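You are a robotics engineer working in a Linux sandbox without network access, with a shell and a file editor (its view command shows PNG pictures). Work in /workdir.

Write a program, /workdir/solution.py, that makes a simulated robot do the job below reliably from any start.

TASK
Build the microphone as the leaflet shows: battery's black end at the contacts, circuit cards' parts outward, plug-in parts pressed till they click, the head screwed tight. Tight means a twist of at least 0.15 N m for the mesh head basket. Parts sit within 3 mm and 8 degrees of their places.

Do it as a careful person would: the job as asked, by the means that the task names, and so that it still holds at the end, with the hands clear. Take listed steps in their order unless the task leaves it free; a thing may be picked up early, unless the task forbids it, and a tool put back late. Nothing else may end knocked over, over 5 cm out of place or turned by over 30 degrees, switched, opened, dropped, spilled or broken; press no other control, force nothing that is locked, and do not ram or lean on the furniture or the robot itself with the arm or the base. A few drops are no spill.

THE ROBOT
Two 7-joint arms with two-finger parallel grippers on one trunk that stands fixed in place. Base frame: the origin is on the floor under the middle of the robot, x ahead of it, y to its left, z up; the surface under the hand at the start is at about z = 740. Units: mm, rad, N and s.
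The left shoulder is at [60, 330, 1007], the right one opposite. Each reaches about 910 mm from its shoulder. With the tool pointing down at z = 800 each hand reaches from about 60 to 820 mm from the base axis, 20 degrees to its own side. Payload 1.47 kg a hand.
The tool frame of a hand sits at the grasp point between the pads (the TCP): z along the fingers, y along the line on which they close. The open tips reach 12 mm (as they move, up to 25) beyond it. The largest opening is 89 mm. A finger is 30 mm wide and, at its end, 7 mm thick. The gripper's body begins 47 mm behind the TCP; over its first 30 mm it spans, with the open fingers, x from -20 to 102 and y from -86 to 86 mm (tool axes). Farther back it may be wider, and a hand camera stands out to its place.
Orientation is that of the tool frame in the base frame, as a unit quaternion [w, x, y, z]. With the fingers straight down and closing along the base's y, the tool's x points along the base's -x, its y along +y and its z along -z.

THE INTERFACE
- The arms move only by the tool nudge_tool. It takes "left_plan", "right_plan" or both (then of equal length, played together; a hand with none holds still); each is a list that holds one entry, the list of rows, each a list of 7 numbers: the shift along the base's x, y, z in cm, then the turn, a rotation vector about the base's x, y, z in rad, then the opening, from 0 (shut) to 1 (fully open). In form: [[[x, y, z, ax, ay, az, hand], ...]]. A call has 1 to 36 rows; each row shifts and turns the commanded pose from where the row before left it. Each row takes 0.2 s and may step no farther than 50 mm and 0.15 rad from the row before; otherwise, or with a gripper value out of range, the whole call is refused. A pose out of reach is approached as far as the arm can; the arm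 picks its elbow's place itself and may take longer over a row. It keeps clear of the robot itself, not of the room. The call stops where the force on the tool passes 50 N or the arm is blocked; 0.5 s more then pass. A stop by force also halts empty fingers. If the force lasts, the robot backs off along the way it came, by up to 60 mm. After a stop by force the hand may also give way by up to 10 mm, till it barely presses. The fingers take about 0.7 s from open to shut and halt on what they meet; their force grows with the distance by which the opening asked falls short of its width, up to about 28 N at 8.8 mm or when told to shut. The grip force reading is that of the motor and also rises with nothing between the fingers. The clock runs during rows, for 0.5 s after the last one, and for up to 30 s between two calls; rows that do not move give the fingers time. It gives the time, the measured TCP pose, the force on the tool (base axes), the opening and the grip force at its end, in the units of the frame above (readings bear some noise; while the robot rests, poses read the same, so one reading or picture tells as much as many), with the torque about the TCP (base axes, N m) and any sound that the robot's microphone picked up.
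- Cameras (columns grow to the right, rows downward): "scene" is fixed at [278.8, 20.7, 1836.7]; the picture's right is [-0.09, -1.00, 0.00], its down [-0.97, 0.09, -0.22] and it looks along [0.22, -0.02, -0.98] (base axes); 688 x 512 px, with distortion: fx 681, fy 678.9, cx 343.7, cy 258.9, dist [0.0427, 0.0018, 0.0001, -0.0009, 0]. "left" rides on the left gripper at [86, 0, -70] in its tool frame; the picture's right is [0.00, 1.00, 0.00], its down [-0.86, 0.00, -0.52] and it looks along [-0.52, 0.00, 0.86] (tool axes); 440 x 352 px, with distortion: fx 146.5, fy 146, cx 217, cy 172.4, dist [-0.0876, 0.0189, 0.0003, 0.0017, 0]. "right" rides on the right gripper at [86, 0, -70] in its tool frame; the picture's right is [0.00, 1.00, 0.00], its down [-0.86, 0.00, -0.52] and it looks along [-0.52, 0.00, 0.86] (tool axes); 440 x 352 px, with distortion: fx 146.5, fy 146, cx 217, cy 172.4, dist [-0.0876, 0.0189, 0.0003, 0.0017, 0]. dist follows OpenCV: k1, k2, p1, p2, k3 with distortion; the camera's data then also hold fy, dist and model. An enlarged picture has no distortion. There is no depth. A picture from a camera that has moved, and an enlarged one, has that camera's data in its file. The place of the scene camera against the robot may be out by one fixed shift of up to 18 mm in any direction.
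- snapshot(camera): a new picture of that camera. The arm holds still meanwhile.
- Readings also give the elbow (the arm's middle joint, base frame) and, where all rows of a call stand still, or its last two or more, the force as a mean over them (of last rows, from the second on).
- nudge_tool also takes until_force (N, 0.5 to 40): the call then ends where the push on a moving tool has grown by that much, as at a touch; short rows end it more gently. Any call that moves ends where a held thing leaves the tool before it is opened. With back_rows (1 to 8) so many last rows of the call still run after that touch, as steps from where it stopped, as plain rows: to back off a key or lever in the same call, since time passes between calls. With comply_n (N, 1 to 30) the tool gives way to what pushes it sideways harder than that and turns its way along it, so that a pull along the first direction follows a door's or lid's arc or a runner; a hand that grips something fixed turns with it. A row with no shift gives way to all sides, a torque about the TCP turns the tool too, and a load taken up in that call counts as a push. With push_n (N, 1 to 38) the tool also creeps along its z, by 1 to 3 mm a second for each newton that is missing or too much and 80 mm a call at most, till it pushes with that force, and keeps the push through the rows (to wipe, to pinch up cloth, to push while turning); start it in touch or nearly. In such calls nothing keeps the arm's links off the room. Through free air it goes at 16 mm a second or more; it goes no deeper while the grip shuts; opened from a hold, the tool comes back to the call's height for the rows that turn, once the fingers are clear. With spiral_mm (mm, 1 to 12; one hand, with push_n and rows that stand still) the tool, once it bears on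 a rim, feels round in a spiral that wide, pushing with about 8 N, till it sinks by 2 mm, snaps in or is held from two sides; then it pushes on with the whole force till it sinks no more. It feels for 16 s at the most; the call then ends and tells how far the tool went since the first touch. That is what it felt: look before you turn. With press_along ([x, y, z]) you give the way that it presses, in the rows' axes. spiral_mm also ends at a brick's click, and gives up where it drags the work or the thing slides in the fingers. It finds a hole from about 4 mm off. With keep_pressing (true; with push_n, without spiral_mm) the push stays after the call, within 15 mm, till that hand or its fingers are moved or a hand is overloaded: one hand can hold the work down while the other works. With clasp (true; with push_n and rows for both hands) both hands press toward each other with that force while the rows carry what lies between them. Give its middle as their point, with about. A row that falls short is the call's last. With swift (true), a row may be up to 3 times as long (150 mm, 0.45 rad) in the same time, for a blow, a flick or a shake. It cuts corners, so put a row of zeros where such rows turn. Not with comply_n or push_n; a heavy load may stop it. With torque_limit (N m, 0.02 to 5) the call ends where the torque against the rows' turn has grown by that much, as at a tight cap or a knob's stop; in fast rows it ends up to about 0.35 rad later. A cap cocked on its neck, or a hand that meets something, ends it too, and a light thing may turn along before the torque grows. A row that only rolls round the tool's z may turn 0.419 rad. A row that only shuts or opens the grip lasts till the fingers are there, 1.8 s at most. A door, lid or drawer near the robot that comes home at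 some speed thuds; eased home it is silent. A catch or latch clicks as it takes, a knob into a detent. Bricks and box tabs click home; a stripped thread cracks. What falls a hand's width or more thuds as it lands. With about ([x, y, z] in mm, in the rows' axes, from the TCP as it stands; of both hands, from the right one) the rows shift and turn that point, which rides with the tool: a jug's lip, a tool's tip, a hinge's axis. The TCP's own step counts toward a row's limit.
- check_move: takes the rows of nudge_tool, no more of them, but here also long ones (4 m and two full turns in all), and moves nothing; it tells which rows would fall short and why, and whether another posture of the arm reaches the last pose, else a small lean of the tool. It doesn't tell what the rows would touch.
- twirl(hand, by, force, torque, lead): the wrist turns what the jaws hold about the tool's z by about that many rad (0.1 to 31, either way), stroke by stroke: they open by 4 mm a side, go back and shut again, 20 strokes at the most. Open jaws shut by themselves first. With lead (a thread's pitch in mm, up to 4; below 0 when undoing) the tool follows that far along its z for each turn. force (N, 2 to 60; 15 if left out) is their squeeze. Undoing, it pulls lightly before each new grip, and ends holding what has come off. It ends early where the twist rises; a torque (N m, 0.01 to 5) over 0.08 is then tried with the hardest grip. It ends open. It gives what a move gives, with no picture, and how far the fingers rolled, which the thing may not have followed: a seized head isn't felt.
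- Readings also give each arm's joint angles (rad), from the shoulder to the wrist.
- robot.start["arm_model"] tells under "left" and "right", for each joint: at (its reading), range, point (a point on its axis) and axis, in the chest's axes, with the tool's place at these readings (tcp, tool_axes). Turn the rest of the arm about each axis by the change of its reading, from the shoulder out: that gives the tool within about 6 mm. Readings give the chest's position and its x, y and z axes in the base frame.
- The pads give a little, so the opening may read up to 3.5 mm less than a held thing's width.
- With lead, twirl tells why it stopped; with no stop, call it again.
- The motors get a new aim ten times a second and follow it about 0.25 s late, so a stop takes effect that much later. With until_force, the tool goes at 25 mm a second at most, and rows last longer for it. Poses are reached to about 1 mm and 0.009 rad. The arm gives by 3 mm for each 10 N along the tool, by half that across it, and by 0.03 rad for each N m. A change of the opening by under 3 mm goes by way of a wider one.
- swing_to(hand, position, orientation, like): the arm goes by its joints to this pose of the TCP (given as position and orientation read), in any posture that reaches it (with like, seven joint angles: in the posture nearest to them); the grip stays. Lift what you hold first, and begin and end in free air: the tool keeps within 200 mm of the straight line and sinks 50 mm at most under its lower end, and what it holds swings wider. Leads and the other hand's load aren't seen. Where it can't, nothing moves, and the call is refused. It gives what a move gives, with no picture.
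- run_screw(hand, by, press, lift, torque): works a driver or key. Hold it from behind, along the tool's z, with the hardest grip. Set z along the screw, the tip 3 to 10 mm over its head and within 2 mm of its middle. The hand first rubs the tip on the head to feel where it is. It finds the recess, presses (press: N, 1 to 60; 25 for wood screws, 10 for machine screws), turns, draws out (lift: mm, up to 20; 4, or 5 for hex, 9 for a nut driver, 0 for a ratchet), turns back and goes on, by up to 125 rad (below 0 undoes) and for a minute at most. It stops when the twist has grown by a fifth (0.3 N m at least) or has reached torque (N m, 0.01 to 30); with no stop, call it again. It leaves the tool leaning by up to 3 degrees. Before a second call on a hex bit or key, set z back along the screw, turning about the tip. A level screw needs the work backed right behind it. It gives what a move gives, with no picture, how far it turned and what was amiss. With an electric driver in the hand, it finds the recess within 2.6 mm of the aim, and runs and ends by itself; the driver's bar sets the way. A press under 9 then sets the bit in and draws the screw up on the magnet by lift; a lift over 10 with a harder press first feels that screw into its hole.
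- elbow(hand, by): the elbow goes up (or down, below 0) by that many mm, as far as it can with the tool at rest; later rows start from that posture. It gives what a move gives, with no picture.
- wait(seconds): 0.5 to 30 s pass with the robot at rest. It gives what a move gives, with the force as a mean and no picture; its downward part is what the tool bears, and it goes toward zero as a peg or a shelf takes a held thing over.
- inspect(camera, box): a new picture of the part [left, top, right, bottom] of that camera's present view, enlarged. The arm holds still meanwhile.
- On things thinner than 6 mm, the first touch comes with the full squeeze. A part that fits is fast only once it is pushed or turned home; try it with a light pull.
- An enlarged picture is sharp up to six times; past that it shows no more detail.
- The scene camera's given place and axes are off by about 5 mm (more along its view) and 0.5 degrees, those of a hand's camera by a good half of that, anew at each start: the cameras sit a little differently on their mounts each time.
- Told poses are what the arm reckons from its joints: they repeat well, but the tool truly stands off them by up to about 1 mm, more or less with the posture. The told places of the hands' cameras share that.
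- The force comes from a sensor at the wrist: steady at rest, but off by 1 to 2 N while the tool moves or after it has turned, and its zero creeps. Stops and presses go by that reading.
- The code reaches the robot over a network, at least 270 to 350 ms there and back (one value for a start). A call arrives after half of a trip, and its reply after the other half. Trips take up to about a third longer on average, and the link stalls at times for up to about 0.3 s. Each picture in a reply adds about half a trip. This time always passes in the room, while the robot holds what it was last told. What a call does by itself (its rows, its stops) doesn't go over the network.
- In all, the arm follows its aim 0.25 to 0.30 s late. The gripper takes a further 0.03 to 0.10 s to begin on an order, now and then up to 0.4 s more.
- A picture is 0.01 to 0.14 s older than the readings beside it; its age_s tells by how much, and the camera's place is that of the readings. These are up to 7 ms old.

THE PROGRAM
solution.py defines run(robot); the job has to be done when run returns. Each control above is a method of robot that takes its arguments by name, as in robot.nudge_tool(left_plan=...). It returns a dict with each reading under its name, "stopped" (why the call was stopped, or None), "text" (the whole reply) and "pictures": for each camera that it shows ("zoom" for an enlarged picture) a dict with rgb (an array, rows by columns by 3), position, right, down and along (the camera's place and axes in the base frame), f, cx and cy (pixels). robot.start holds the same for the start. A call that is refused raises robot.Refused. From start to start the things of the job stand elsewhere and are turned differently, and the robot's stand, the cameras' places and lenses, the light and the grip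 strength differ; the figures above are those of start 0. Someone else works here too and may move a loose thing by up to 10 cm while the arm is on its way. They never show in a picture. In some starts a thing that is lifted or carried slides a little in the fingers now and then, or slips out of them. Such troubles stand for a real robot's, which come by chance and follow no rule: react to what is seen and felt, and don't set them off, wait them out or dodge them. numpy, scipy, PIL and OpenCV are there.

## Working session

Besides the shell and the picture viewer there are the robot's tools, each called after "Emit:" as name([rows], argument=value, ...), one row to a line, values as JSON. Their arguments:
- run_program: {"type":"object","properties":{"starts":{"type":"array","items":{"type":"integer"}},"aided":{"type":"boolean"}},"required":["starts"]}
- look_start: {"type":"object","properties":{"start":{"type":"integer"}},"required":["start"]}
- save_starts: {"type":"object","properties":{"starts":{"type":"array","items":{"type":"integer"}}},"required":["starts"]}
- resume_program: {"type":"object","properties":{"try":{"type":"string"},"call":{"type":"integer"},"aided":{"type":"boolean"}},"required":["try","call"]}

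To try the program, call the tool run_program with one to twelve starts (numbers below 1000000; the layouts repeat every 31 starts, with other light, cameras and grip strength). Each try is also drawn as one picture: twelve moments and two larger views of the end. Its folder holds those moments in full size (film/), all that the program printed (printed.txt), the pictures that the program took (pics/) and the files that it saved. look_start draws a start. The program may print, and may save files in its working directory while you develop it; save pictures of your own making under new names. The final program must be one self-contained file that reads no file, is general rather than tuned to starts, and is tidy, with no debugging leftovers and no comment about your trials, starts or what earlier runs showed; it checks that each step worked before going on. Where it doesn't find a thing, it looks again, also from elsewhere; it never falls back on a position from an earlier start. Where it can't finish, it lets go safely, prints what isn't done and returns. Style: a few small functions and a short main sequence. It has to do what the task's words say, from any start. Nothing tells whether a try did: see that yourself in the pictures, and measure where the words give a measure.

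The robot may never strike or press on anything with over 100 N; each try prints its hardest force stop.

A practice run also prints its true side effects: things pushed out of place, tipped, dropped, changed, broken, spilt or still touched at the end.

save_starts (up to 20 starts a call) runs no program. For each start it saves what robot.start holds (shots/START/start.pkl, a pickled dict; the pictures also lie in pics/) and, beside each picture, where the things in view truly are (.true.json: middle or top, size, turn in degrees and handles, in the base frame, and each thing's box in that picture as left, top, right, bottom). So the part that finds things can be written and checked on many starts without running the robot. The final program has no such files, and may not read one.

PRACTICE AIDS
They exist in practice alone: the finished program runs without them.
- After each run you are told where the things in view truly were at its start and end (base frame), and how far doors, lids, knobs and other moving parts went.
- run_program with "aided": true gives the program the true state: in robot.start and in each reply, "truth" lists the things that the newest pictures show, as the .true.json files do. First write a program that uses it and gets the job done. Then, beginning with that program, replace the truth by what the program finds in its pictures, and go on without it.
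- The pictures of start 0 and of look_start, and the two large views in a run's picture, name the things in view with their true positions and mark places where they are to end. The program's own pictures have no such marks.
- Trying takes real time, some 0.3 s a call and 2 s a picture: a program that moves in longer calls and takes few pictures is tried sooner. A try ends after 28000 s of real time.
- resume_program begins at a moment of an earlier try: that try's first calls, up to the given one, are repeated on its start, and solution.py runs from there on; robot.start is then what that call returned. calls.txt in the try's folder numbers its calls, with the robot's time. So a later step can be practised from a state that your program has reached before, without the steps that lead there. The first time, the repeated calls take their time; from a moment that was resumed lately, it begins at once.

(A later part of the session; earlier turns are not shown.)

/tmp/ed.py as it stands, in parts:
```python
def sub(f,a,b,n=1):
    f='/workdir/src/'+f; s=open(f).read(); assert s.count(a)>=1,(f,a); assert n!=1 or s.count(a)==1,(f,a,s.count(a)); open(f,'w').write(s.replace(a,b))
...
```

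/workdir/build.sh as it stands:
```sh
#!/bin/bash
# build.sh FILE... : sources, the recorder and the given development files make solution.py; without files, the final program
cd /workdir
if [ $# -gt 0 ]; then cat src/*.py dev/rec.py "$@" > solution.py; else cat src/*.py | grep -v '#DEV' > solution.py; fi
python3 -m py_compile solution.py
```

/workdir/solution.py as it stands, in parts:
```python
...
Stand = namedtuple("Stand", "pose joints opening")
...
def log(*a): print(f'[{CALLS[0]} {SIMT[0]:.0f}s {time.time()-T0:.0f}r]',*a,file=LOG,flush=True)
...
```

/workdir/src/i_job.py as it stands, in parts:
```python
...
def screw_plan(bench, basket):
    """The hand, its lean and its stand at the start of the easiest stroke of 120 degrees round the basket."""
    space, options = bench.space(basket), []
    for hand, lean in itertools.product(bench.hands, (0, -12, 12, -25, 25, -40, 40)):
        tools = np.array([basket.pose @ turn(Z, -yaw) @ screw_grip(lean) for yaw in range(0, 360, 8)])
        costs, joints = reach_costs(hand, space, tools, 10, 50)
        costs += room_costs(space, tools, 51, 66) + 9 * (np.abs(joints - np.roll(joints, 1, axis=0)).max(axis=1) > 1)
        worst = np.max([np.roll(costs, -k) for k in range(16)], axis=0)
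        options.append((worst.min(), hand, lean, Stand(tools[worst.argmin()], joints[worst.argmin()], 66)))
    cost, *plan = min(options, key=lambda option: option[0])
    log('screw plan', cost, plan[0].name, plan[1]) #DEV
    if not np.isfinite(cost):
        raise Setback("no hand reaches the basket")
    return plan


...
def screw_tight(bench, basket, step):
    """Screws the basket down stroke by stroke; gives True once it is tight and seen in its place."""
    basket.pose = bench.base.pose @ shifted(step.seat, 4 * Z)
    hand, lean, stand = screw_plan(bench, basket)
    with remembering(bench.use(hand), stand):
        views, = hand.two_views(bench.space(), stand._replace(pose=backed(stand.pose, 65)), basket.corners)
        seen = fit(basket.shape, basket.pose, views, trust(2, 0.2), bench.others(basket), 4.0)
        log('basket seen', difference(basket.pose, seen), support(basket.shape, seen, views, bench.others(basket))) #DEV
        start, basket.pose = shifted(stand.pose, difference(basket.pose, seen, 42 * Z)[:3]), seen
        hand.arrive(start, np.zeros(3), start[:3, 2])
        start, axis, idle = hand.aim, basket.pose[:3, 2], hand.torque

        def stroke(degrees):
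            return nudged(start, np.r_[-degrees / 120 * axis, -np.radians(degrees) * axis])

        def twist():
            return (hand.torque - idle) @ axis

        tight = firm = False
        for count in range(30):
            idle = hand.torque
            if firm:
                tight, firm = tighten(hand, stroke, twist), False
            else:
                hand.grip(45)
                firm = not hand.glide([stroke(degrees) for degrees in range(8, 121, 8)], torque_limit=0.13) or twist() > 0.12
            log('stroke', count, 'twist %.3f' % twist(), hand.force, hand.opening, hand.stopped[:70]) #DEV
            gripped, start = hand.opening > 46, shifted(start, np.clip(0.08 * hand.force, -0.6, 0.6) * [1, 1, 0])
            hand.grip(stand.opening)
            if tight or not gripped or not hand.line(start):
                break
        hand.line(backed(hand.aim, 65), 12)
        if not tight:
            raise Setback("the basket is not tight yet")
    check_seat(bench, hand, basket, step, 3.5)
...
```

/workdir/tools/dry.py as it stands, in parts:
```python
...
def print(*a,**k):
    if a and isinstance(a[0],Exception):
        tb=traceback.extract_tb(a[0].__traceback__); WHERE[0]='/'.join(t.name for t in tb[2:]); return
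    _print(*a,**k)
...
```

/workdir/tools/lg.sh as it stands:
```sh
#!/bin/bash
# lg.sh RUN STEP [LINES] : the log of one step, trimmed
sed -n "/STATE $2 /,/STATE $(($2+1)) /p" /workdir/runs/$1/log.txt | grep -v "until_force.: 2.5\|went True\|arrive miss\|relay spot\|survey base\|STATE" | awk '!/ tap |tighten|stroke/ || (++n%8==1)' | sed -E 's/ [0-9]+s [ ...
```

```bash
cd /workdir; grep -h "frame turn\|wriggle\|touch: \|pushed\|SETBACK\|SEATED" runs/038_start33/log.txt | cut -c1-130; sed -n '/STATE 13 /,/STATE 14 /p' runs/037_start38/log.txt | grep "stroke \|tighten" | awk '/stroke/ || (++n%9==0)' | cut -c1-90 | tail -32; W=170 tools/lg.sh 037_start38 11 22
```

```text
[438 910s 703r] wriggle 2 5.4 [ 0.4  0.2 -2.2]
[440 914s 707r] wriggle -4 5.1 [-0.1  0.2  0.1]
[442 920s 712r] touch: left -1.6 of 44.0 [-0.3  0.1  0.1]
[442 920s 712r] pushed: left -1.6 [] [-0.3  0.1  0.1] [ 0.19 -0.31 20.44  0.07  0.05 -2.33]
[447 923s 717r] SEATED card 
[467 956s 741r] frame turn -3.2
[482 989s 767r] touch: left 15.7 of 44.0 [-0.7  0.6 -0.5]
[487 992s 771r] SEATED card 
[520 1066s 831r] touch: left 0.8 of 76.0 [-1.2  0.   1.6]
[522 1070s 836r] pushed: left -1.6 [] [-5.4  2.3  5.8] [-0.19 -0.93 -1.59 -0.12  0.1  -0.38]
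[527 1074s 842r] SEATED tube 
[562 1145s 906r] touch: left 0.8 of 8.0 [-0.3 -1.1 -0.7]
[563 1147s 909r] pushed: left 0.8 ['snap'] [-4.1  1.8  6.9] [-0.63 -0.2   0.81  0.05  0.16  0.08]
[566 1151s 912r] SEATED deck 
[599 1213s 969r] touch: left 0.1 of 8.0 [-0.3  0.  -1.8]
[600 1216s 972r] pushed: left 0.1 ['snap'] [-5.8  2.8  7.4] [-0.16 -0.26  0.08  0.13  0.32 -0.35]
[603 1219s 976r] SEATED saddle 
[646 1309s 1052r] touch: left 0.2 of 7.0 [ 0.  -2.7  2.1]
[648 1314s 1058r] pushed: left -0.0 ['snap'] [-1.6 -3.4  6.4] [-0.2  -0.18 -0.04  0.22 -0.32 -0.14]
[651 1317s 1062r] SEATED capsule 
[927 1785s 2435r]    tighten 11.7 0.050 [ 0.1 -0.2  0.1]
[936 1794s 2454r]    tighten 23.4 0.060 [ 0.2 -0.3  0.5]
[945 1803s 2471r]    tighten 35.1 0.060 [ 0.3 -0.2  0.4]
[945 1803s 2471r] stroke 3 twist 0.060 [ 0.3 -0.2  0.4] 51.2 
[949 1815s 2492r] stroke 4 twist 0.090 [-0.2 -0.6  1.7] 50.4 stopped in row 15 (right hand
[961 1832s 2514r]    tighten 11.7 0.040 [-0.1  0.1  0.4]
[970 1842s 2532r]    tighten 23.4 0.030 [-0.3 -0.3  0.8]
[979 1851s 2549r]    tighten 35.1 0.070 [-0.1 -0.5  0.5]
[979 1851s 2549r] stroke 5 twist 0.070 [-0.1 -0.5  0.5] 51.2 
[983 1862s 2572r] stroke 6 twist 0.110 [-0.4 -0.2  2. ] 50.4 stopped in row 15 (right hand
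[995 1879s 2602r]    tighten 11.7 0.040 [ 0.1 -0.2  0.1]
[1004 1888s 2621r]    tighten 23.4 0.050 [-0.2 -0.6  0.4]
[1013 1897s 2641r]    tighten 35.1 0.070 [-0.1 -0.8  0.2]
[1013 1897s 2641r] stroke 7 twist 0.070 [-0.1 -0.8  0.2] 50.4 
[1017 1908s 2664r] stroke 8 twist 0.110 [ 0.  -0.9  1.9] 50.8 stopped in row 15 (right han
[1029 1924s 2694r]    tighten 11.7 0.040 [ 0.1 -0.1 -0.1]
[1038 1933s 2713r]    tighten 23.4 0.050 [-0.1 -0.2  0.2]
[1047 1942s 2733r]    tighten 35.1 0.080 [ 0.  -0.5  0.4]
[1047 1942s 2733r] stroke 9 twist 0.080 [ 0.  -0.5  0.4] 50.8 
[1051 1953s 2756r] stroke 10 twist 0.080 [ 0.1 -0.4  1.8] 51.2 stopped in row 15 (right ha
[1063 1970s 2784r]    tighten 11.7 0.030 [ 0.  -0.1  0. ]
[1072 1979s 2805r]    tighten 23.4 0.060 [0.  0.1 0.2]
[1081 1988s 2828r]    tighten 35.1 0.080 [0.3 0.1 0.3]
[1081 1988s 2828r] stroke 11 twist 0.080 [0.3 0.1 0.3] 50.4 
[1085 2000s 2857r] stroke 12 twist 0.099 [ 0.  -1.   2.2] 51.2 stopped in row 15 (right ha
[1097 2016s 2890r]    tighten 11.7 0.040 [-0.2  0.   0.2]
[1106 2026s 2916r]    tighten 23.4 0.060 [ 0.2 -0.3  0.5]
[1115 2035s 2940r]    tighten 35.1 0.070 [-0.2 -0.2  0.4]
[1115 2035s 2940r] stroke 13 twist 0.070 [-0.2 -0.2  0.4] 51.2 
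[1119 2044s 2963r] stroke 14 twist 0.060 [-0.1 -0.1  1.6] 50.4 stopped in row 11 (right ha
[1131 2061s 2996r]    tighten 11.7 0.240 [2.4 1.3 1.6]
[1132 2062s 2999r] stroke 15 twist 0.280 [1.9 1.9 1.7] 50.0 
[681] examine capsule ['3135/0.71', '3135/0.71'] 11 sup 0.80 (788.0,141.3,757.6) yaw 131.3 z(0.668,0.691,-0.28) [-1.6 -0.27 1.04 0.45 0.77 -0.21]
[681] ===== capsule left 6.1 40 [-7.9 3.41 20. ] lean 90 slope 30 60
[685] examine capsule ['2009/0.66', '2009/0.66'] 5 sup 0.72 (788.2,141.6,757.3) yaw 130.8 z(0.677,0.681,-0.28) [ 0.38 0.17 -0.3 -0.64 -0.61 -0.54]
[690] at part [-1.36 -0.33 0.09] [ 0.5 0. -0.2]
[694] hold [0.6 0.63 0.74] 1.0 40.0 [ 0.33 -0.04 0.21 4.47 1.17 -0.57]
[694] ===== put away capsule
[697]  {'until_force': 4} {'stopped': 'row 8 (left hand): touch
[737] survey capsule 0.55 basket 0.56
[737] ===== capsule right 3.5 29.9 [ 0. 0.47 16.94] lean 75 slope 15 49.9
[743] examine capsule ['2716/0.72', '2716/0.72'] 6 sup 0.80 (503.8,-26.2,754.1) yaw -148.0 z(-0.531,0.848,-0.00) [ 0.17 -1.7 0.32 -0.01 -0.02 -0.05]
[746] at part [ 0.07 -1.06 -0.69] [-0.1 0.1 0.1]
[750] hold [0.71 0.73 0.76] 1.0 30.0 [ 0.29 0.06 0.12 -0.14 0.7 0.03]
[756] refit base [0.62 0.76] [-0.37 1.42 0.17 0.25 0.16 0.2 ] [ 0.06 -0.01 0.1 ] (704.7,-132.4,747.3) yaw 115.3 z(0.004,-0.002,1.00)
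[756] across 175 2.5 [160.97 -92.4 40.63]
[759] base across [-0.92 -0.87 1.66 -0.3 -0.54 0.14] [ 0.78 204.89]
[761] hold X [0.48 0.52 0.62] 0.4 29.6 [-1.83 0.06 1.37 2.44 -1.39 10.16]
[768] tap 1 height -5.8 [-0.5 -0.09] [-0.1 -0.4 0.3]
[769]  {'until_force': 4} {'heard': 'snap'}
[769] touch: left -0.1 of 7.0 [-0.9 -0.6 3. ]
[770]  {'until_force': 3} {'stopped': 'row 2 (right hand): touch
[771] push 7 {} [-3.2 -1.5 6.5]
[771] pushed: left -0.1 ['snap'] [-3.2 -1.5 6.5] [ 0.5 -0.4 -0.1 0.02 -0.05 0.2 ]
```

```bash
cd /workdir && ./build.sh && cp -r src /tmp/src_039 && wc -l solution.py && grep -n "log(\|dump\|DEV\|truth\|BUILT\|CALLS\|open(\|pickle" solution.py | grep -v "np.log(" ; awk 'length>135' solution.py | wc -l; python3 - <<'EOF'
import ast,re,collections
s=open('/workdir/solution.py').read(); t=ast.parse(s)
words=collections.Counter(re.findall(r'\w+',s))
for n in ast.walk(t):
    if isinstance(n,(ast.FunctionDef,ast.ClassDef)) and words[n.name]<2 and not n.name.startswith('__'): print('unused',n.name)
    if isinstance(n,(ast.Import,ast.ImportFrom)):
        for a in n.names:
            if words[(a.asname or a.name).split('.')[0]]<2: print('unused import',a.name)
    if isinstance(n,ast.FunctionDef):
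        st=collections.Counter(); ld=set()
        for m in ast.walk(n):
            if isinstance(m,ast.Name): (ld.add(m.id) if isinstance(m.ctx,ast.Load) else st.update([m.id]))
        u=[k for k in st if k not in ld and k!='_']
        if u: print(n.name,u)
for n in t.body:
    if isinstance(n,ast.Assign):
        for m in ast.walk(n.targets[0]):
            if isinstance(m,ast.Name) and words[m.id]<2: print('unused',m.id)
print(max((n.end_lineno-n.lineno,n.name) for n in ast.walk(t) if isinstance(n,ast.FunctionDef)))
EOF
head -30 solution.py; ls runs | cut -c1-3 | uniq -c | awk '$1>5' | tr '\n' ';'; grep -h "^done" runs/030_*/printed.txt runs/033_*/printed.txt | cut -c1-60
```

```text
2512 solution.py
0
screw_tight ['lean', 'count']
unused run
(33, 'screw_tight')
"""Builds the studio microphone kit in the leaflet's order.

The parts are found by fitting their shapes to the pictures, picked with the grip that has most
room, and set in by feel. Lengths are in mm; a pose is a 4 x 4 matrix in the robot's base frame.
"""
import contextlib
import copy
import functools
import itertools
import re
from collections import namedtuple

import cv2
import numpy as np
from scipy.linalg import block_diag
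from scipy.optimize import linprog
from scipy.spatial import ConvexHull, cKDTree
from scipy.spatial.transform import Rotation

X, Y, Z = np.eye(3)


# ---------------------------------------------------------------- poses

def pose(position=(0, 0, 0), rotation=None):
    T = np.eye(4)
    T[:3, 3] = position
    if rotation is not None:
        T[:3, :3] = rotation
    return T
     12 010;     12 012;      6 025;      6 027;      6 028;      6 029;      6 030;      6 033;      6 034;      6 036;      7 037;done 15 calls 682 sim 1296.9 real 1700 cpu 181
done 15 calls 1009 sim 1961.4 real 2690 cpu 213
done 15 calls 1044 sim 1874.4 real 2468 cpu 330
done 15 calls 699 sim 1447.3 real 1872 cpu 200
done 15 calls 744 sim 1313.0 real 1769 cpu 218
done 15 calls 719 sim 1369.8 real 1812 cpu 172
```

```bash
cd /workdir && cat > /tmp/e8.py <<'EOF'
exec(open('/tmp/ed.py').read())
sub('i_job.py','"""The hand, its lean and its stand at','"""The hand and its stand at')
sub('i_job.py','(worst.min(), hand, lean, Stand(','(worst.min(), hand, Stand(')
sub('i_job.py',"log('screw plan', cost, plan[0].name, plan[1]) #DEV","log('screw plan', cost, plan[0].name) #DEV")
sub('i_job.py','hand, lean, stand = screw_plan','hand, stand = screw_plan')
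sub('i_job.py','for count in range(30):','for _ in range(30):')
sub('i_job.py',"log('stroke', count, ","log('stroke', ")
EOF
python3 /tmp/e8.py; ./build.sh; rm -rf /tmp/src_039; cp -r src /tmp/src_039; grep -n "def screw_plan" -A16 solution.py | cut -c1-140; for r in 012 037; do for d in runs/${r}_*; do echo $d $(stat -c %y $d/calls.txt | cut -c12-19) $(wc -l < $d/calls.txt) $(tail -1 $d/printed.txt | cut -c1-60); done; done
```

```text
2386:def screw_plan(bench, basket):
2387-    """The hand and its stand at the start of the easiest stroke of 120 degrees round the basket."""
2388-    space, options = bench.space(basket), []
2389-    for hand, lean in itertools.product(bench.hands, (0, -12, 12, -25, 25, -40, 40)):
2390-        tools = np.array([basket.pose @ turn(Z, -yaw) @ screw_grip(lean) for yaw in range(0, 360, 8)])
2391-        costs, joints = reach_costs(hand, space, tools, 10, 50)
2392-        costs += room_costs(space, tools, 51, 66) + 9 * (np.abs(joints - np.roll(joints, 1, axis=0)).max(axis=1) > 1)
2393-        worst = np.max([np.roll(costs, -k) for k in range(16)], axis=0)
2394-        options.append((worst.min(), hand, Stand(tools[worst.argmin()], joints[worst.argmin()], 66)))
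2395-    cost, *plan = min(options, key=lambda option: option[0])
2396-    if not np.isfinite(cost):
2397-        raise Setback("no hand reaches the basket")
2398-    return plan
2399-
2400-
2401-def tighten(hand, stroke, twist):
2402-    """Turns bit by bit with the hardest grip; tells whether the twist got high enough."""
runs/012_start64 00:00:00 36
runs/012_start65 00:00:00 36
runs/012_start67 00:00:00 36
runs/012_start68 00:00:00 36
runs/012_start69 00:00:00 36
runs/012_start71 00:00:00 36
runs/012_start72 00:00:00 36
runs/012_start73 00:00:00 36
runs/012_start74 00:00:00 36
runs/012_start75 00:00:00 36
runs/012_start76 00:00:00 36
runs/012_start79 00:00:00 36
runs/037_start33 00:00:00 760 done 6 calls 760 sim 1534.8 real 2111 cpu 248
runs/037_start38 00:00:00 1175 done 15 calls 1175 sim 2151.3 real 3117 cpu 371
runs/037_start40 00:00:00 766 done 15 calls 766 sim 1604.6 real 2155 cpu 224
runs/037_start46 00:00:00 899 done 15 calls 899 sim 1740.8 real 2439 cpu 276
runs/037_start47 00:00:00 738 done 15 calls 738 sim 1543.3 real 2169 cpu 202
runs/037_start49 00:00:00 713 done 15 calls 713 sim 1461.5 real 2115 cpu 222
runs/037_start61 00:00:00 718 done 15 calls 718 sim 1439.8 real 2036 cpu 204
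```

```bash
cd /workdir && ls runs | sed 's/.*start//' | sort -nu | tr '\n' ' '; ls shots | sort -n | tr '\n' ' '
```

```text
0 1 2 3 4 5 6 7 8 9 10 11 12 13 14 15 16 17 18 19 20 21 22 23 24 25 26 27 28 29 30 31 32 33 34 35 36 37 38 39 40 41 42 43 44 45 46 47 48 49 52 55 61 64 65 67 68 69 71 72 73 74 75 76 79 0 1 2 3 4 5 6 7 8 9 10 11 12 13 14 15 16 17 18 19 20 21 22 23 24 
```

Emit:
run_program(starts=[126,145,148,125,132,134,137,143,130,146])

```text
start 126: the program ran to its end; ended at 2136 s after 799 calls; force stops 0; side effects: none; picture: runs/039_start126/film.png
truly, at the start (base frame, mm): microphone desk base middle [626.0, -28.0, 768.0], turned 73.0 degrees; rubber damping ring middle [390.0, 306.0, 747.0], turned 131.0 degrees; preamp circuit card middle [681.0, 250.0, 780.0], turned -90.0 degrees; preamp circuit card middle [681.0, 325.0, 780.0], turned -90.0 degrees; microphone body tube middle [616.0, 272.0, 785.0], turned 17.0 degrees; brass trim ring middle [585.0, -195.0, 765.0], turned -90.0 degrees; nine volt battery middle [490.0, 186.0, 758.0], turned 173.0 degrees; microphone frame middle [843.0, 216.0, 762.0], turned -82.0 degrees; capsule deck middle [631.0, 348.0, 758.0], turned 85.0 degrees; capsule saddle middle [483.0, 393.0, 761.0], turned 7.0 degrees; microphone capsule middle [481.0, 15.0, 754.0], turned -68.0 degrees; mesh head basket middle [784.0, -201.0, 766.0], turned -95.0 degrees; battery cover middle [729.0, 359.0, 760.0], turned -14.0 degrees; gain knob middle [773.0, -110.0, 749.0], turned 88.0 degrees; mute button cap middle [556.0, -350.0, 756.0], turned -142.0 degrees; pop filter middle [645.0, -330.0, 850.0], turned -90.0 degrees
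truly, at the end (base frame, mm): microphone desk base middle [626.0, -28.0, 768.0], turned 73.0 degrees; rubber damping ring middle [588.0, -17.0, 780.0], turned 9.0 degrees; preamp circuit card middle [581.0, -14.0, 844.0], turned -107.0 degrees; preamp circuit card middle [595.0, -18.0, 844.0], turned 73.0 degrees; microphone body tube middle [588.0, -17.0, 843.0], turned -30.0 degrees; brass trim ring middle [589.0, -16.0, 887.0], turned -33.0 degrees; nine volt battery middle [631.0, -99.0, 782.0], turned 73.0 degrees; microphone frame middle [588.0, -16.0, 831.0], turned -107.0 degrees; capsule deck middle [588.0, -16.0, 889.0], turned -107.0 degrees; capsule saddle middle [588.0, -16.0, 898.0], turned 73.0 degrees; microphone capsule middle [588.0, -16.0, 923.0], turned 73.0 degrees; mesh head basket middle [588.0, -16.0, 928.0], turned -122.0 degrees; battery cover middle [630.0, -99.0, 784.0], turned -107.0 degrees; gain knob middle [692.0, 21.0, 785.0], turned 86.0 degrees; mute button cap middle [641.0, 36.0, 783.0], turned 73.0 degrees; pop filter middle [669.0, -41.0, 874.0], turned -107.0 degrees
the brass ring slipped out of the fingers
The microphone is built.

start 145: the program ran to its end; ended at 2043 s after 699 calls; force stops 0; side effects: none; picture: runs/039_start145/film.png
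truly, at the start (base frame, mm): microphone desk base middle [650.0, -110.0, 768.0], turned -90.0 degrees; rubber damping ring middle [593.0, 84.0, 756.0], turned -39.0 degrees; preamp circuit card middle [731.0, 150.0, 780.0], turned -90.0 degrees; preamp circuit card middle [731.0, 225.0, 780.0], turned -90.0 degrees; microphone body tube middle [698.0, 337.0, 780.0], turned 128.0 degrees; brass trim ring middle [635.0, -295.0, 765.0], turned -90.0 degrees; nine volt battery middle [458.0, 132.0, 756.0], turned 64.0 degrees; microphone frame middle [790.0, -190.0, 805.0], turned -177.0 degrees; capsule deck middle [801.0, 8.0, 757.0], turned 173.0 degrees; capsule saddle middle [604.0, 347.0, 753.0], turned -5.0 degrees; microphone capsule middle [571.0, 149.0, 754.0], turned 75.0 degrees; mesh head basket middle [529.0, -377.0, 785.0], turned 91.0 degrees; battery cover middle [500.0, -214.0, 760.0], turned 159.0 degrees; gain knob middle [608.0, -352.0, 758.0], turned -49.0 degrees; mute button cap middle [650.0, -240.0, 756.0], turned -141.0 degrees; pop filter middle [695.0, -430.0, 850.0], turned -90.0 degrees
truly, at the end (base frame, mm): microphone desk base middle [650.0, -110.0, 768.0], turned -90.0 degrees; rubber damping ring middle [691.0, -110.0, 780.0], turned -24.0 degrees; preamp circuit card middle [683.0, -110.0, 844.0], turned -89.0 degrees; preamp circuit card middle [698.0, -110.0, 844.0], turned 89.0 degrees; microphone body tube middle [691.0, -110.0, 843.0], turned 38.0 degrees; brass trim ring middle [691.0, -110.0, 887.0], turned 149.0 degrees; nine volt battery middle [625.0, -44.0, 782.0], turned -90.0 degrees; microphone frame middle [690.0, -110.0, 831.0], turned -90.0 degrees; capsule deck middle [690.0, -110.0, 889.0], turned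 90.0 degrees; capsule saddle middle [690.0, -110.0, 898.0], turned 90.0 degrees; microphone capsule middle [690.0, -110.0, 923.0], turned 90.0 degrees; mesh head basket middle [690.0, -110.0, 928.0], turned -160.0 degrees; battery cover middle [625.0, -44.0, 784.0], turned 90.0 degrees; gain knob middle [602.0, -176.0, 785.0], turned 26.0 degrees; mute button cap middle [655.0, -176.0, 783.0], turned 89.0 degrees; pop filter middle [605.0, -110.0, 874.0], turned -90.0 degrees
The microphone is built.

start 148: the program did not end by itself; ended at 27 s after 36 calls; force stops 0; side effects: none; picture: runs/039_start148/film.png
truly, at the start (base frame, mm): microphone desk base middle [630.0, -171.0, 768.0], turned 117.0 degrees; rubber damping ring middle [411.0, -8.0, 756.0], turned -116.0 degrees; preamp circuit card middle [669.0, 93.0, 780.0], turned -90.0 degrees; preamp circuit card middle [669.0, 168.0, 780.0], turned -90.0 degrees; microphone body tube middle [557.0, 310.0, 776.0], turned -40.0 degrees; brass trim ring middle [572.0, -352.0, 765.0], turned -90.0 degrees; nine volt battery middle [415.0, 68.0, 758.0], turned 142.0 degrees; microphone frame middle [591.0, 150.0, 805.0], turned -33.0 degrees; capsule deck middle [736.0, 196.0, 758.0], turned 65.0 degrees; capsule saddle middle [474.0, 191.0, 761.0], turned 123.0 degrees; microphone capsule middle [413.0, 197.0, 754.0], turned -54.0 degrees; mesh head basket middle [574.0, -520.0, 785.0], turned -6.0 degrees; battery cover middle [453.0, -217.0, 760.0], turned -37.0 degrees; gain knob middle [434.0, -426.0, 758.0], turned -16.0 degrees; mute button cap middle [669.0, -447.0, 756.0], turned 146.0 degrees; pop filter middle [632.0, -487.0, 850.0], turned -90.0 degrees
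truly, at the end (base frame, mm): microphone desk base middle [630.0, -171.0, 768.0], turned 117.0 degrees; rubber damping ring middle [411.0, -8.0, 756.0], turned -116.0 degrees; preamp circuit card middle [669.0, 93.0, 780.0], turned -90.0 degrees; preamp circuit card middle [669.0, 168.0, 780.0], turned -90.0 degrees; microphone body tube middle [557.0, 310.0, 776.0], turned -40.0 degrees; brass trim ring middle [572.0, -352.0, 765.0], turned -90.0 degrees; nine volt battery middle [415.0, 68.0, 758.0], turned 142.0 degrees; microphone frame middle [591.0, 150.0, 805.0], turned -33.0 degrees; capsule deck middle [736.0, 196.0, 758.0], turned 65.0 degrees; capsule saddle middle [474.0, 191.0, 761.0], turned 123.0 degrees; microphone capsule middle [413.0, 197.0, 754.0], turned -54.0 degrees; mesh head basket middle [574.0, -520.0, 785.0], turned -6.0 degrees; battery cover middle [453.0, -217.0, 760.0], turned -37.0 degrees; gain knob middle [434.0, -426.0, 758.0], turned -16.0 degrees; mute button cap middle [669.0, -447.0, 756.0], turned 146.0 degrees; pop filter middle [632.0, -487.0, 850.0], turned -90.0 degrees

start 125: the program ran to its end; ended at 1976 s after 725 calls; force stops 0; side effects: none; picture: runs/039_start125/film.png
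truly, at the start (base frame, mm): microphone desk base middle [550.0, -110.0, 768.0], turned -90.0 degrees; rubber damping ring middle [671.0, 38.0, 756.0], turned 40.0 degrees; preamp circuit card middle [631.0, 150.0, 780.0], turned -90.0 degrees; preamp circuit card middle [631.0, 225.0, 780.0], turned -90.0 degrees; microphone body tube middle [496.0, 89.0, 785.0], turned 111.0 degrees; brass trim ring middle [535.0, -295.0, 765.0], turned -90.0 degrees; nine volt battery middle [560.0, 198.0, 758.0], turned -53.0 degrees; microphone frame middle [723.0, 197.0, 796.0], turned -101.0 degrees; capsule deck middle [602.0, 323.0, 756.0], turned -84.0 degrees; capsule saddle middle [468.0, 300.0, 761.0], turned 178.0 degrees; microphone capsule middle [355.0, -32.0, 760.0], turned -135.0 degrees; mesh head basket middle [340.0, -252.0, 781.0], turned -56.0 degrees; battery cover middle [689.0, -42.0, 760.0], turned 113.0 degrees; gain knob middle [607.0, -289.0, 758.0], turned 119.0 degrees; mute button cap middle [654.0, -345.0, 756.0], turned 169.0 degrees; pop filter middle [595.0, -430.0, 850.0], turned -90.0 degrees
truly, at the end (base frame, mm): microphone desk base middle [550.0, -110.0, 768.0], turned -90.0 degrees; rubber damping ring middle [590.0, -110.0, 780.0], turned 43.0 degrees; preamp circuit card middle [583.0, -110.0, 844.0], turned -91.0 degrees; preamp circuit card middle [598.0, -110.0, 844.0], turned 90.0 degrees; microphone body tube middle [591.0, -109.0, 843.0], turned 79.0 degrees; brass trim ring middle [590.0, -109.0, 887.0], turned 165.0 degrees; nine volt battery middle [525.0, -44.0, 782.0], turned -90.0 degrees; microphone frame middle [590.0, -110.0, 831.0], turned -90.0 degrees; capsule deck middle [590.0, -110.0, 889.0], turned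 90.0 degrees; capsule saddle middle [590.0, -110.0, 898.0], turned -90.0 degrees; microphone capsule middle [590.0, -110.0, 923.0], turned -90.0 degrees; mesh head basket middle [590.0, -110.0, 928.0], turned 102.0 degrees; battery cover middle [525.0, -44.0, 784.0], turned 90.0 degrees; gain knob middle [502.0, -176.0, 785.0], turned 44.0 degrees; mute button cap middle [555.0, -176.0, 783.0], turned 90.0 degrees; pop filter middle [505.0, -110.0, 874.0], turned -93.0 degrees
The microphone is built.

start 132: the program ran to its end; ended at 2088 s after 803 calls; force stops 0; side effects: none; picture: runs/039_start132/film.png
truly, at the start (base frame, mm): microphone desk base middle [590.0, -9.0, 768.0], turned -89.0 degrees; rubber damping ring middle [459.0, -20.0, 756.0], turned -131.0 degrees; preamp circuit card middle [668.0, 253.0, 780.0], turned -89.0 degrees; preamp circuit card middle [667.0, 328.0, 780.0], turned -89.0 degrees; microphone body tube middle [730.0, -50.0, 785.0], turned 83.0 degrees; brass trim ring middle [578.0, -194.0, 765.0], turned -89.0 degrees; nine volt battery middle [515.0, 170.0, 758.0], turned -162.0 degrees; microphone frame middle [610.0, 279.0, 805.0], turned 118.0 degrees; capsule deck middle [739.0, 252.0, 757.0], turned -107.0 degrees; capsule saddle middle [636.0, 117.0, 761.0], turned -35.0 degrees; microphone capsule middle [541.0, 275.0, 754.0], turned -76.0 degrees; mesh head basket middle [445.0, -268.0, 785.0], turned -102.0 degrees; battery cover middle [496.0, 413.0, 760.0], turned 147.0 degrees; gain knob middle [594.0, 156.0, 758.0], turned 104.0 degrees; mute button cap middle [694.0, -327.0, 756.0], turned 8.0 degrees; pop filter middle [639.0, -328.0, 850.0], turned -89.0 degrees
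truly, at the end (base frame, mm): microphone desk base middle [591.0, -9.0, 768.0], turned -89.0 degrees; rubber damping ring middle [631.0, -8.0, 780.0], turned -85.0 degrees; preamp circuit card middle [638.0, -8.0, 844.0], turned 91.0 degrees; preamp circuit card middle [623.0, -8.0, 844.0], turned -89.0 degrees; microphone body tube middle [631.0, -8.0, 843.0], turned 116.0 degrees; brass trim ring middle [631.0, -8.0, 887.0], turned 75.0 degrees; nine volt battery middle [565.0, 57.0, 782.0], turned -89.0 degrees; microphone frame middle [631.0, -8.0, 831.0], turned -89.0 degrees; capsule deck middle [631.0, -8.0, 889.0], turned -89.0 degrees; capsule saddle middle [631.0, -8.0, 898.0], turned 91.0 degrees; microphone capsule middle [631.0, -8.0, 923.0], turned 91.0 degrees; mesh head basket middle [631.0, -8.0, 928.0], turned -18.0 degrees; battery cover middle [565.0, 57.0, 784.0], turned 90.0 degrees; gain knob middle [543.0, -75.0, 785.0], turned 120.0 degrees; mute button cap middle [596.0, -75.0, 783.0], turned -89.0 degrees; pop filter middle [546.0, -9.0, 874.0], turned -89.0 degrees
the mute cap is not where it was seen
The microphone is built.

start 134: the program ran to its end; ended at 2326 s after 903 calls; force stops 0; side effects: none; picture: runs/039_start134/film.png
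truly, at the start (base frame, mm): microphone desk base middle [593.0, 1.0, 768.0], turned -88.0 degrees; rubber damping ring middle [442.0, -13.0, 756.0], turned 9.0 degrees; preamp circuit card middle [665.0, 264.0, 780.0], turned -88.0 degrees; preamp circuit card middle [662.0, 338.0, 780.0], turned -88.0 degrees; microphone body tube middle [756.0, 330.0, 776.0], turned -126.0 degrees; brass trim ring middle [584.0, -184.0, 765.0], turned -88.0 degrees; nine volt battery middle [593.0, 162.0, 758.0], turned 135.0 degrees; microphone frame middle [389.0, 133.0, 796.0], turned -95.0 degrees; capsule deck middle [462.0, 416.0, 758.0], turned 169.0 degrees; capsule saddle middle [474.0, 117.0, 761.0], turned 150.0 degrees; microphone capsule middle [564.0, 356.0, 761.0], turned 86.0 degrees; mesh head basket middle [709.0, -344.0, 785.0], turned -49.0 degrees; battery cover middle [538.0, 298.0, 760.0], turned 106.0 degrees; gain knob middle [528.0, -164.0, 758.0], turned 117.0 degrees; mute button cap middle [768.0, -253.0, 749.0], turned -82.0 degrees; pop filter middle [649.0, -317.0, 850.0], turned -88.0 degrees
truly, at the end (base frame, mm): microphone desk base middle [593.0, 1.0, 768.0], turned -88.0 degrees; rubber damping ring middle [633.0, 2.0, 780.0], turned 59.0 degrees; preamp circuit card middle [626.0, 2.0, 844.0], turned -88.0 degrees; preamp circuit card middle [641.0, 3.0, 844.0], turned 92.0 degrees; microphone body tube middle [633.0, 2.0, 843.0], turned -149.0 degrees; brass trim ring middle [633.0, 2.0, 887.0], turned 32.0 degrees; nine volt battery middle [566.0, 66.0, 782.0], turned -88.0 degrees; microphone frame middle [633.0, 2.0, 831.0], turned 92.0 degrees; capsule deck middle [633.0, 2.0, 889.0], turned 93.0 degrees; capsule saddle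 middle [633.0, 2.0, 898.0], turned 93.0 degrees; microphone capsule middle [633.0, 2.0, 923.0], turned 91.0 degrees; mesh head basket middle [633.0, 2.0, 928.0], turned 168.0 degrees; battery cover middle [566.0, 66.0, 784.0], turned 92.0 degrees; gain knob middle [548.0, -67.0, 785.0], turned 149.0 degrees; mute button cap middle [601.0, -65.0, 783.0], turned -88.0 degrees; pop filter middle [548.0, -1.0, 874.0], turned -86.0 degrees
the fingers did not close on the tube
the tube is not where it was seen
The microphone is built.

start 137: the program ran to its end; ended at 2274 s after 792 calls; force stops 0; side effects: none; picture: runs/039_start137/film.png
truly, at the start (base frame, mm): microphone desk base middle [732.0, -149.0, 767.0], turned -178.0 degrees; rubber damping ring middle [482.0, -70.0, 756.0], turned -70.0 degrees; preamp circuit card middle [731.0, 100.0, 780.0], turned -90.0 degrees; preamp circuit card middle [731.0, 175.0, 780.0], turned -90.0 degrees; microphone body tube middle [839.0, 262.0, 763.0], turned -72.0 degrees; brass trim ring middle [635.0, -345.0, 765.0], turned -90.0 degrees; nine volt battery middle [555.0, 11.0, 758.0], turned -79.0 degrees; microphone frame middle [577.0, -211.0, 805.0], turned 135.0 degrees; capsule deck middle [704.0, 242.0, 758.0], turned 155.0 degrees; capsule saddle middle [585.0, 164.0, 761.0], turned 162.0 degrees; microphone capsule middle [461.0, -165.0, 752.0], turned 175.0 degrees; mesh head basket middle [676.0, -570.0, 785.0], turned 103.0 degrees; battery cover middle [568.0, 335.0, 751.0], turned 74.0 degrees; gain knob middle [515.0, -400.0, 758.0], turned 25.0 degrees; mute button cap middle [606.0, -31.0, 756.0], turned -7.0 degrees; pop filter middle [695.0, -480.0, 850.0],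 turned -90.0 degrees
truly, at the end (base frame, mm): microphone desk base middle [733.0, -149.0, 767.0], turned -178.0 degrees; rubber damping ring middle [735.0, -189.0, 778.0], turned -174.0 degrees; preamp circuit card middle [765.0, -138.0, 775.0], turned -178.0 degrees; preamp circuit card middle [731.0, 175.0, 780.0], turned -90.0 degrees; microphone body tube middle [839.0, 262.0, 763.0], turned -72.0 degrees; brass trim ring middle [635.0, -345.0, 765.0], turned -90.0 degrees; nine volt battery middle [798.0, -122.0, 779.0], turned -178.0 degrees; microphone frame middle [736.0, -189.0, 829.0], turned -178.0 degrees; capsule deck middle [704.0, 242.0, 758.0], turned 155.0 degrees; capsule saddle middle [585.0, 164.0, 761.0], turned 161.0 degrees; microphone capsule middle [460.0, -165.0, 752.0], turned 173.0 degrees; mesh head basket middle [676.0, -570.0, 785.0], turned 103.0 degrees; battery cover middle [799.0, -121.0, 781.0], turned 2.0 degrees; gain knob middle [666.0, -103.0, 785.0], turned -170.0 degrees; mute button cap middle [668.0, -156.0, 783.0], turned -178.0 degrees; pop filter middle [695.0, -480.0, 850.0], turned -90.0 degrees
the card does not sit in its place
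the card does not sit in its place
the card is not where it was seen
the fingers did not get round the card
there is no room to take the card
the card does not sit in its place
the card is not where it was seen
there is no room to take the card
the card does not sit in its place
the card is not where it was seen
the card is not where it was seen
the card does not sit in its place
the card is not where it was seen
the card does not sit in its place
the card is not where it was seen
the card is not where it was seen
the fingers did not close on the card
there is no room to take the card
Not done: card, card, tube, deck, saddle, capsule, brass ring, basket, pop filter

start 143: the program ran to its end; ended at 2007 s after 786 calls; force stops 0; side effects: none; picture: runs/039_start143/film.png
truly, at the start (base frame, mm): microphone desk base middle [696.0, 10.0, 768.0], turned -163.0 degrees; rubber damping ring middle [442.0, 29.0, 747.0], turned 63.0 degrees; preamp circuit card middle [740.0, 306.0, 780.0], turned -89.0 degrees; preamp circuit card middle [740.0, 381.0, 780.0], turned -89.0 degrees; microphone body tube middle [520.0, 150.0, 785.0], turned -78.0 degrees; brass trim ring middle [649.0, -140.0, 765.0], turned -89.0 degrees; nine volt battery middle [493.0, 267.0, 758.0], turned 175.0 degrees; microphone frame middle [599.0, 428.0, 805.0], turned 81.0 degrees; capsule deck middle [679.0, 489.0, 755.0], turned 169.0 degrees; capsule saddle middle [589.0, 182.0, 761.0], turned -115.0 degrees; microphone capsule middle [633.0, 301.0, 754.0], turned -118.0 degrees; mesh head basket middle [644.0, -273.0, 785.0], turned -22.0 degrees; battery cover middle [513.0, 444.0, 760.0], turned -138.0 degrees; gain knob middle [531.0, -95.0, 758.0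], turned 63.0 degrees; mute button cap middle [785.0, -295.0, 756.0], turned 162.0 degrees; pop filter middle [710.0, -274.0, 850.0], turned -89.0 degrees
truly, at the end (base frame, mm): microphone desk base middle [697.0, 10.0, 768.0], turned -163.0 degrees; rubber damping ring middle [709.0, -28.0, 780.0], turned 49.0 degrees; preamp circuit card middle [711.0, -35.0, 844.0], turned 17.0 degrees; preamp circuit card middle [706.0, -21.0, 844.0], turned -163.0 degrees; microphone body tube middle [709.0, -28.0, 843.0], turned -2.0 degrees; brass trim ring middle [708.0, -28.0, 887.0], turned 2.0 degrees; nine volt battery middle [753.0, 54.0, 782.0], turned -163.0 degrees; microphone frame middle [709.0, -28.0, 831.0], turned 16.0 degrees; capsule deck middle [709.0, -28.0, 889.0], turned 16.0 degrees; capsule saddle middle [709.0, -28.0, 898.0], turned -164.0 degrees; microphone capsule middle [709.0, -28.0, 923.0], turned 17.0 degrees; mesh head basket middle [709.0, -28.0, 928.0], turned -92.0 degrees; battery cover middle [753.0, 53.0, 784.0], turned -163.0 degrees; gain knob middle [620.0, 37.0, 785.0], turned 50.0 degrees; mute button cap middle [635.0, -13.0, 783.0], turned 17.0 degrees; pop filter middle [684.0, 53.0, 874.0], turned -163.0 degrees
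the fingers did not close on the mute cap
the mute cap is not where it was seen
The microphone is built.

start 130: the program ran to its end; ended at 2352 s after 940 calls; force stops 0; side effects: none; picture: runs/039_start130/film.png
truly, at the start (base frame, mm): microphone desk base middle [457.0, -74.0, 768.0], turned 25.0 degrees; rubber damping ring middle [331.0, 246.0, 756.0], turned 167.0 degrees; preamp circuit card middle [581.0, 200.0, 780.0], turned -90.0 degrees; preamp circuit card middle [581.0, 275.0, 780.0], turned -90.0 degrees; microphone body tube middle [383.0, 352.0, 785.0], turned 155.0 degrees; brass trim ring middle [485.0, -245.0, 765.0], turned -90.0 degrees; nine volt battery middle [339.0, 174.0, 758.0], turned -136.0 degrees; microphone frame middle [543.0, 211.0, 768.0], turned 12.0 degrees; capsule deck middle [495.0, 275.0, 758.0], turned -157.0 degrees; capsule saddle middle [330.0, 106.0, 761.0], turned 38.0 degrees; microphone capsule middle [472.0, 362.0, 754.0], turned -59.0 degrees; mesh head basket middle [642.0, -401.0, 785.0], turned 135.0 degrees; battery cover middle [656.0, 180.0, 757.0], turned -13.0 degrees; gain knob middle [639.0, -159.0, 758.0], turned -147.0 degrees; mute button cap middle [483.0, 78.0, 756.0], turned -125.0 degrees; pop filter middle [545.0, -380.0, 850.0], turned -90.0 degrees
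truly, at the end (base frame, mm): microphone desk base middle [457.0, -74.0, 768.0], turned 25.0 degrees; rubber damping ring middle [440.0, -38.0, 780.0], turned 132.0 degrees; preamp circuit card middle [437.0, -31.0, 844.0], turned -153.0 degrees; preamp circuit card middle [444.0, -44.0, 844.0], turned 27.0 degrees; microphone body tube middle [440.0, -37.0, 843.0], turned -120.0 degrees; brass trim ring middle [440.0, -38.0, 887.0], turned -168.0 degrees; nine volt battery middle [408.0, -125.0, 782.0], turned 25.0 degrees; microphone frame middle [440.0, -37.0, 831.0], turned -153.0 degrees; capsule deck middle [440.0, -37.0, 889.0], turned -153.0 degrees; capsule saddle middle [440.0, -37.0, 898.0], turned 28.0 degrees; microphone capsule middle [440.0, -37.0, 923.0], turned 28.0 degrees; mesh head basket middle [440.0, -37.0, 928.0], turned 96.0 degrees; battery cover middle [408.0, -124.0, 784.0], turned -155.0 degrees; gain knob middle [537.0, -89.0, 785.0], turned 44.0 degrees; mute button cap middle [515.0, -41.0, 783.0], turned -65.0 degrees; pop filter middle [476.0, -114.0, 874.0], turned 23.0 degrees
the frame slipped out of the fingers
no free way for the right hand
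the right hand did not get to its place: stopped in row 2 (right hand): the force on the tool changed by as much as was asked; the commanded pose now lies on the row's line, as far along as the tool got
the basket does not go in
the basket does not go in
The microphone is built.

start 146: the program ran to its end; ended at 1944 s after 706 calls; force stops 0; side effects: none; picture: runs/039_start146/film.png
truly, at the start (base frame, mm): microphone desk base middle [566.0, 19.0, 768.0], turned 102.0 degrees; rubber damping ring middle [390.0, 63.0, 747.0], turned -164.0 degrees; preamp circuit card middle [681.0, 250.0, 780.0], turned -90.0 degrees; preamp circuit card middle [681.0, 325.0, 780.0], turned -90.0 degrees; microphone body tube middle [794.0, 378.0, 764.0], turned 82.0 degrees; brass trim ring middle [585.0, -195.0, 765.0], turned -90.0 degrees; nine volt battery middle [383.0, 214.0, 749.0], turned -172.0 degrees; microphone frame middle [731.0, 30.0, 805.0], turned -154.0 degrees; capsule deck middle [743.0, 171.0, 758.0], turned -136.0 degrees; capsule saddle middle [603.0, 433.0, 753.0], turned 18.0 degrees; microphone capsule middle [753.0, 316.0, 750.0], turned 142.0 degrees; mesh head basket middle [742.0, -69.0, 785.0], turned -92.0 degrees; battery cover middle [507.0, 425.0, 758.0], turned 41.0 degrees; gain knob middle [744.0, -193.0, 758.0], turned -85.0 degrees; mute button cap middle [587.0, -292.0, 756.0], turned 54.0 degrees; pop filter middle [645.0, -330.0, 850.0], turned -90.0 degrees
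truly, at the end (base frame, mm): microphone desk base middle [566.0, 19.0, 768.0], turned 102.0 degrees; rubber damping ring middle [527.0, 11.0, 780.0], turned -122.0 degrees; preamp circuit card middle [534.0, 12.0, 844.0], turned 102.0 degrees; preamp circuit card middle [519.0, 10.0, 844.0], turned -78.0 degrees; microphone body tube middle [527.0, 11.0, 843.0], turned -13.0 degrees; brass trim ring middle [527.0, 10.0, 887.0], turned 44.0 degrees; nine volt battery middle [605.0, -40.0, 782.0], turned 102.0 degrees; microphone frame middle [527.0, 11.0, 831.0], turned -78.0 degrees; capsule deck middle [527.0, 11.0, 889.0], turned 102.0 degrees; capsule saddle middle [527.0, 11.0, 898.0], turned -78.0 degrees; microphone capsule middle [527.0, 11.0, 923.0], turned -80.0 degrees; mesh head basket middle [527.0, 11.0, 928.0], turned 57.0 degrees; battery cover middle [604.0, -40.0, 784.0], turned 102.0 degrees; gain knob middle [599.0, 93.0, 785.0], turned 166.0 degrees; mute button cap middle [547.0, 82.0, 783.0], turned -168.0 degrees; pop filter middle [610.0, 28.0, 874.0], turned -77.0 degrees
The microphone is built.
```

```bash
cd /workdir; ls -la runs/039_start148 | head; cat runs/039_start148/printed.txt; tail -3 runs/039_start148/calls.txt | cut -c1-200; tail -5 runs/039_start148/trace.txt | cut -c1-300; ls runs/039_start148/pics | tail -4; free -m; nproc; awk '{print}' runs/039_start137/calls.txt | sed -n '1,2p' | cut -c1-200; cat tools/dry.py | head -30
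```

```text
total 1044
drwxr-xr-x   4 agent agent   4096 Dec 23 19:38 .
drwxr-xr-x 126 agent agent   4096 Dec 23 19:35 ..
-rw-r--r--   1 agent agent    636 Jan  1  1970 calls.txt
drwxr-xr-x   2 agent agent   4096 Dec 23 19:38 film
-rw-r--r--   1 agent agent 914216 Jan  1  1970 film.png
drwxr-xr-x   2 agent agent   4096 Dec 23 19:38 pics
-rw-r--r--   1 agent agent      0 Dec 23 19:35 printed.txt
-rw-r--r--   1 agent agent 128560 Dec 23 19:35 solution.py
34 26.0 s inspect
35 26.5 s inspect
36 27.1 s inspect
039_zoom.json
039_zoom.png
040_zoom.json
040_zoom.png
               total        used        free      shared  buff/cache   available
Mem:            3984         416        3467          13         370        3568
Swap:              0           0           0
2
1 3.9 s swing_to
2 8.0 s swing_to
__name__='x'
exec(open('/workdir/tools/planall.py').read().replace("'planall' in sys.argv[0]","0"))
V=int(os.environ.get('V',0)); OUT=[]
def log(*a):
    if V: print(*a)
    if a and a[0]=='=====': OUT.append(f"{a[1][:7] if a[1]!='battery cover' else 'cover'}:{a[2][0]}{float(a[3]):.0f}")
    if a and a[0] in('===== relay','===== hand over','===== put away'): OUT.append(a[0][6:].upper()+(str(a[1]) if 'hand' in a[0] else ''))
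    if a and a[0]=='SETBACK': OUT.append(f'**{a[1]} @{WHERE[0]}**')
WHERE=['']
_print=print
def print(*a,**k):
    if a and isinstance(a[0],Exception):
        tb=traceback.extract_tb(a[0].__traceback__); WHERE[0]='/'.join(t.name for t in tb[2:]); return
    _print(*a,**k)
def glide(s,poses,**o):
    for T in poses:
        (q,),(ok,)=s.arm.solve([T],s.joints); s.joints=q
    s.pose=s.aim=poses[-1]; s.opening=max(s.asked,s.width if s.load else 0); s.stopped=''; CALLS[0]+=1
    if s.load: s.load.pose=s.pose@s.grasp
    if not ok: OUT.append('(unreached)')
    return True
Hand.glide=glide; Hand.view=lambda *a,**k:None
def swing(s,goal): s.pose=s.aim=goal; s.joints=s.arm.solve([goal])[0][0]
Hand.swing=swing
def examine(b,hand,part,views): part.examined=True
Bench.examine=examine; Bench.refit_base=lambda *a:0; Bench.read_overviews=lambda *a:0
overview=lambda h:0
check_hold=lambda h:0; fit=lambda s,T,*a,**k:T; support=lambda *a:0
def close_on(hand,part,goal,width): hand.line(goal,6); hand.asked=0; hand.opening=width
def feel_home(bench,hand,step,drop): hand.line(shifted(hand.aim,-(height_above(bench,hand.load,step)-drop)*Z)); hand.heard='snap'; return Truetail: cannot open 'runs/039_start148/trace.txt' for reading: No such file or directory
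```

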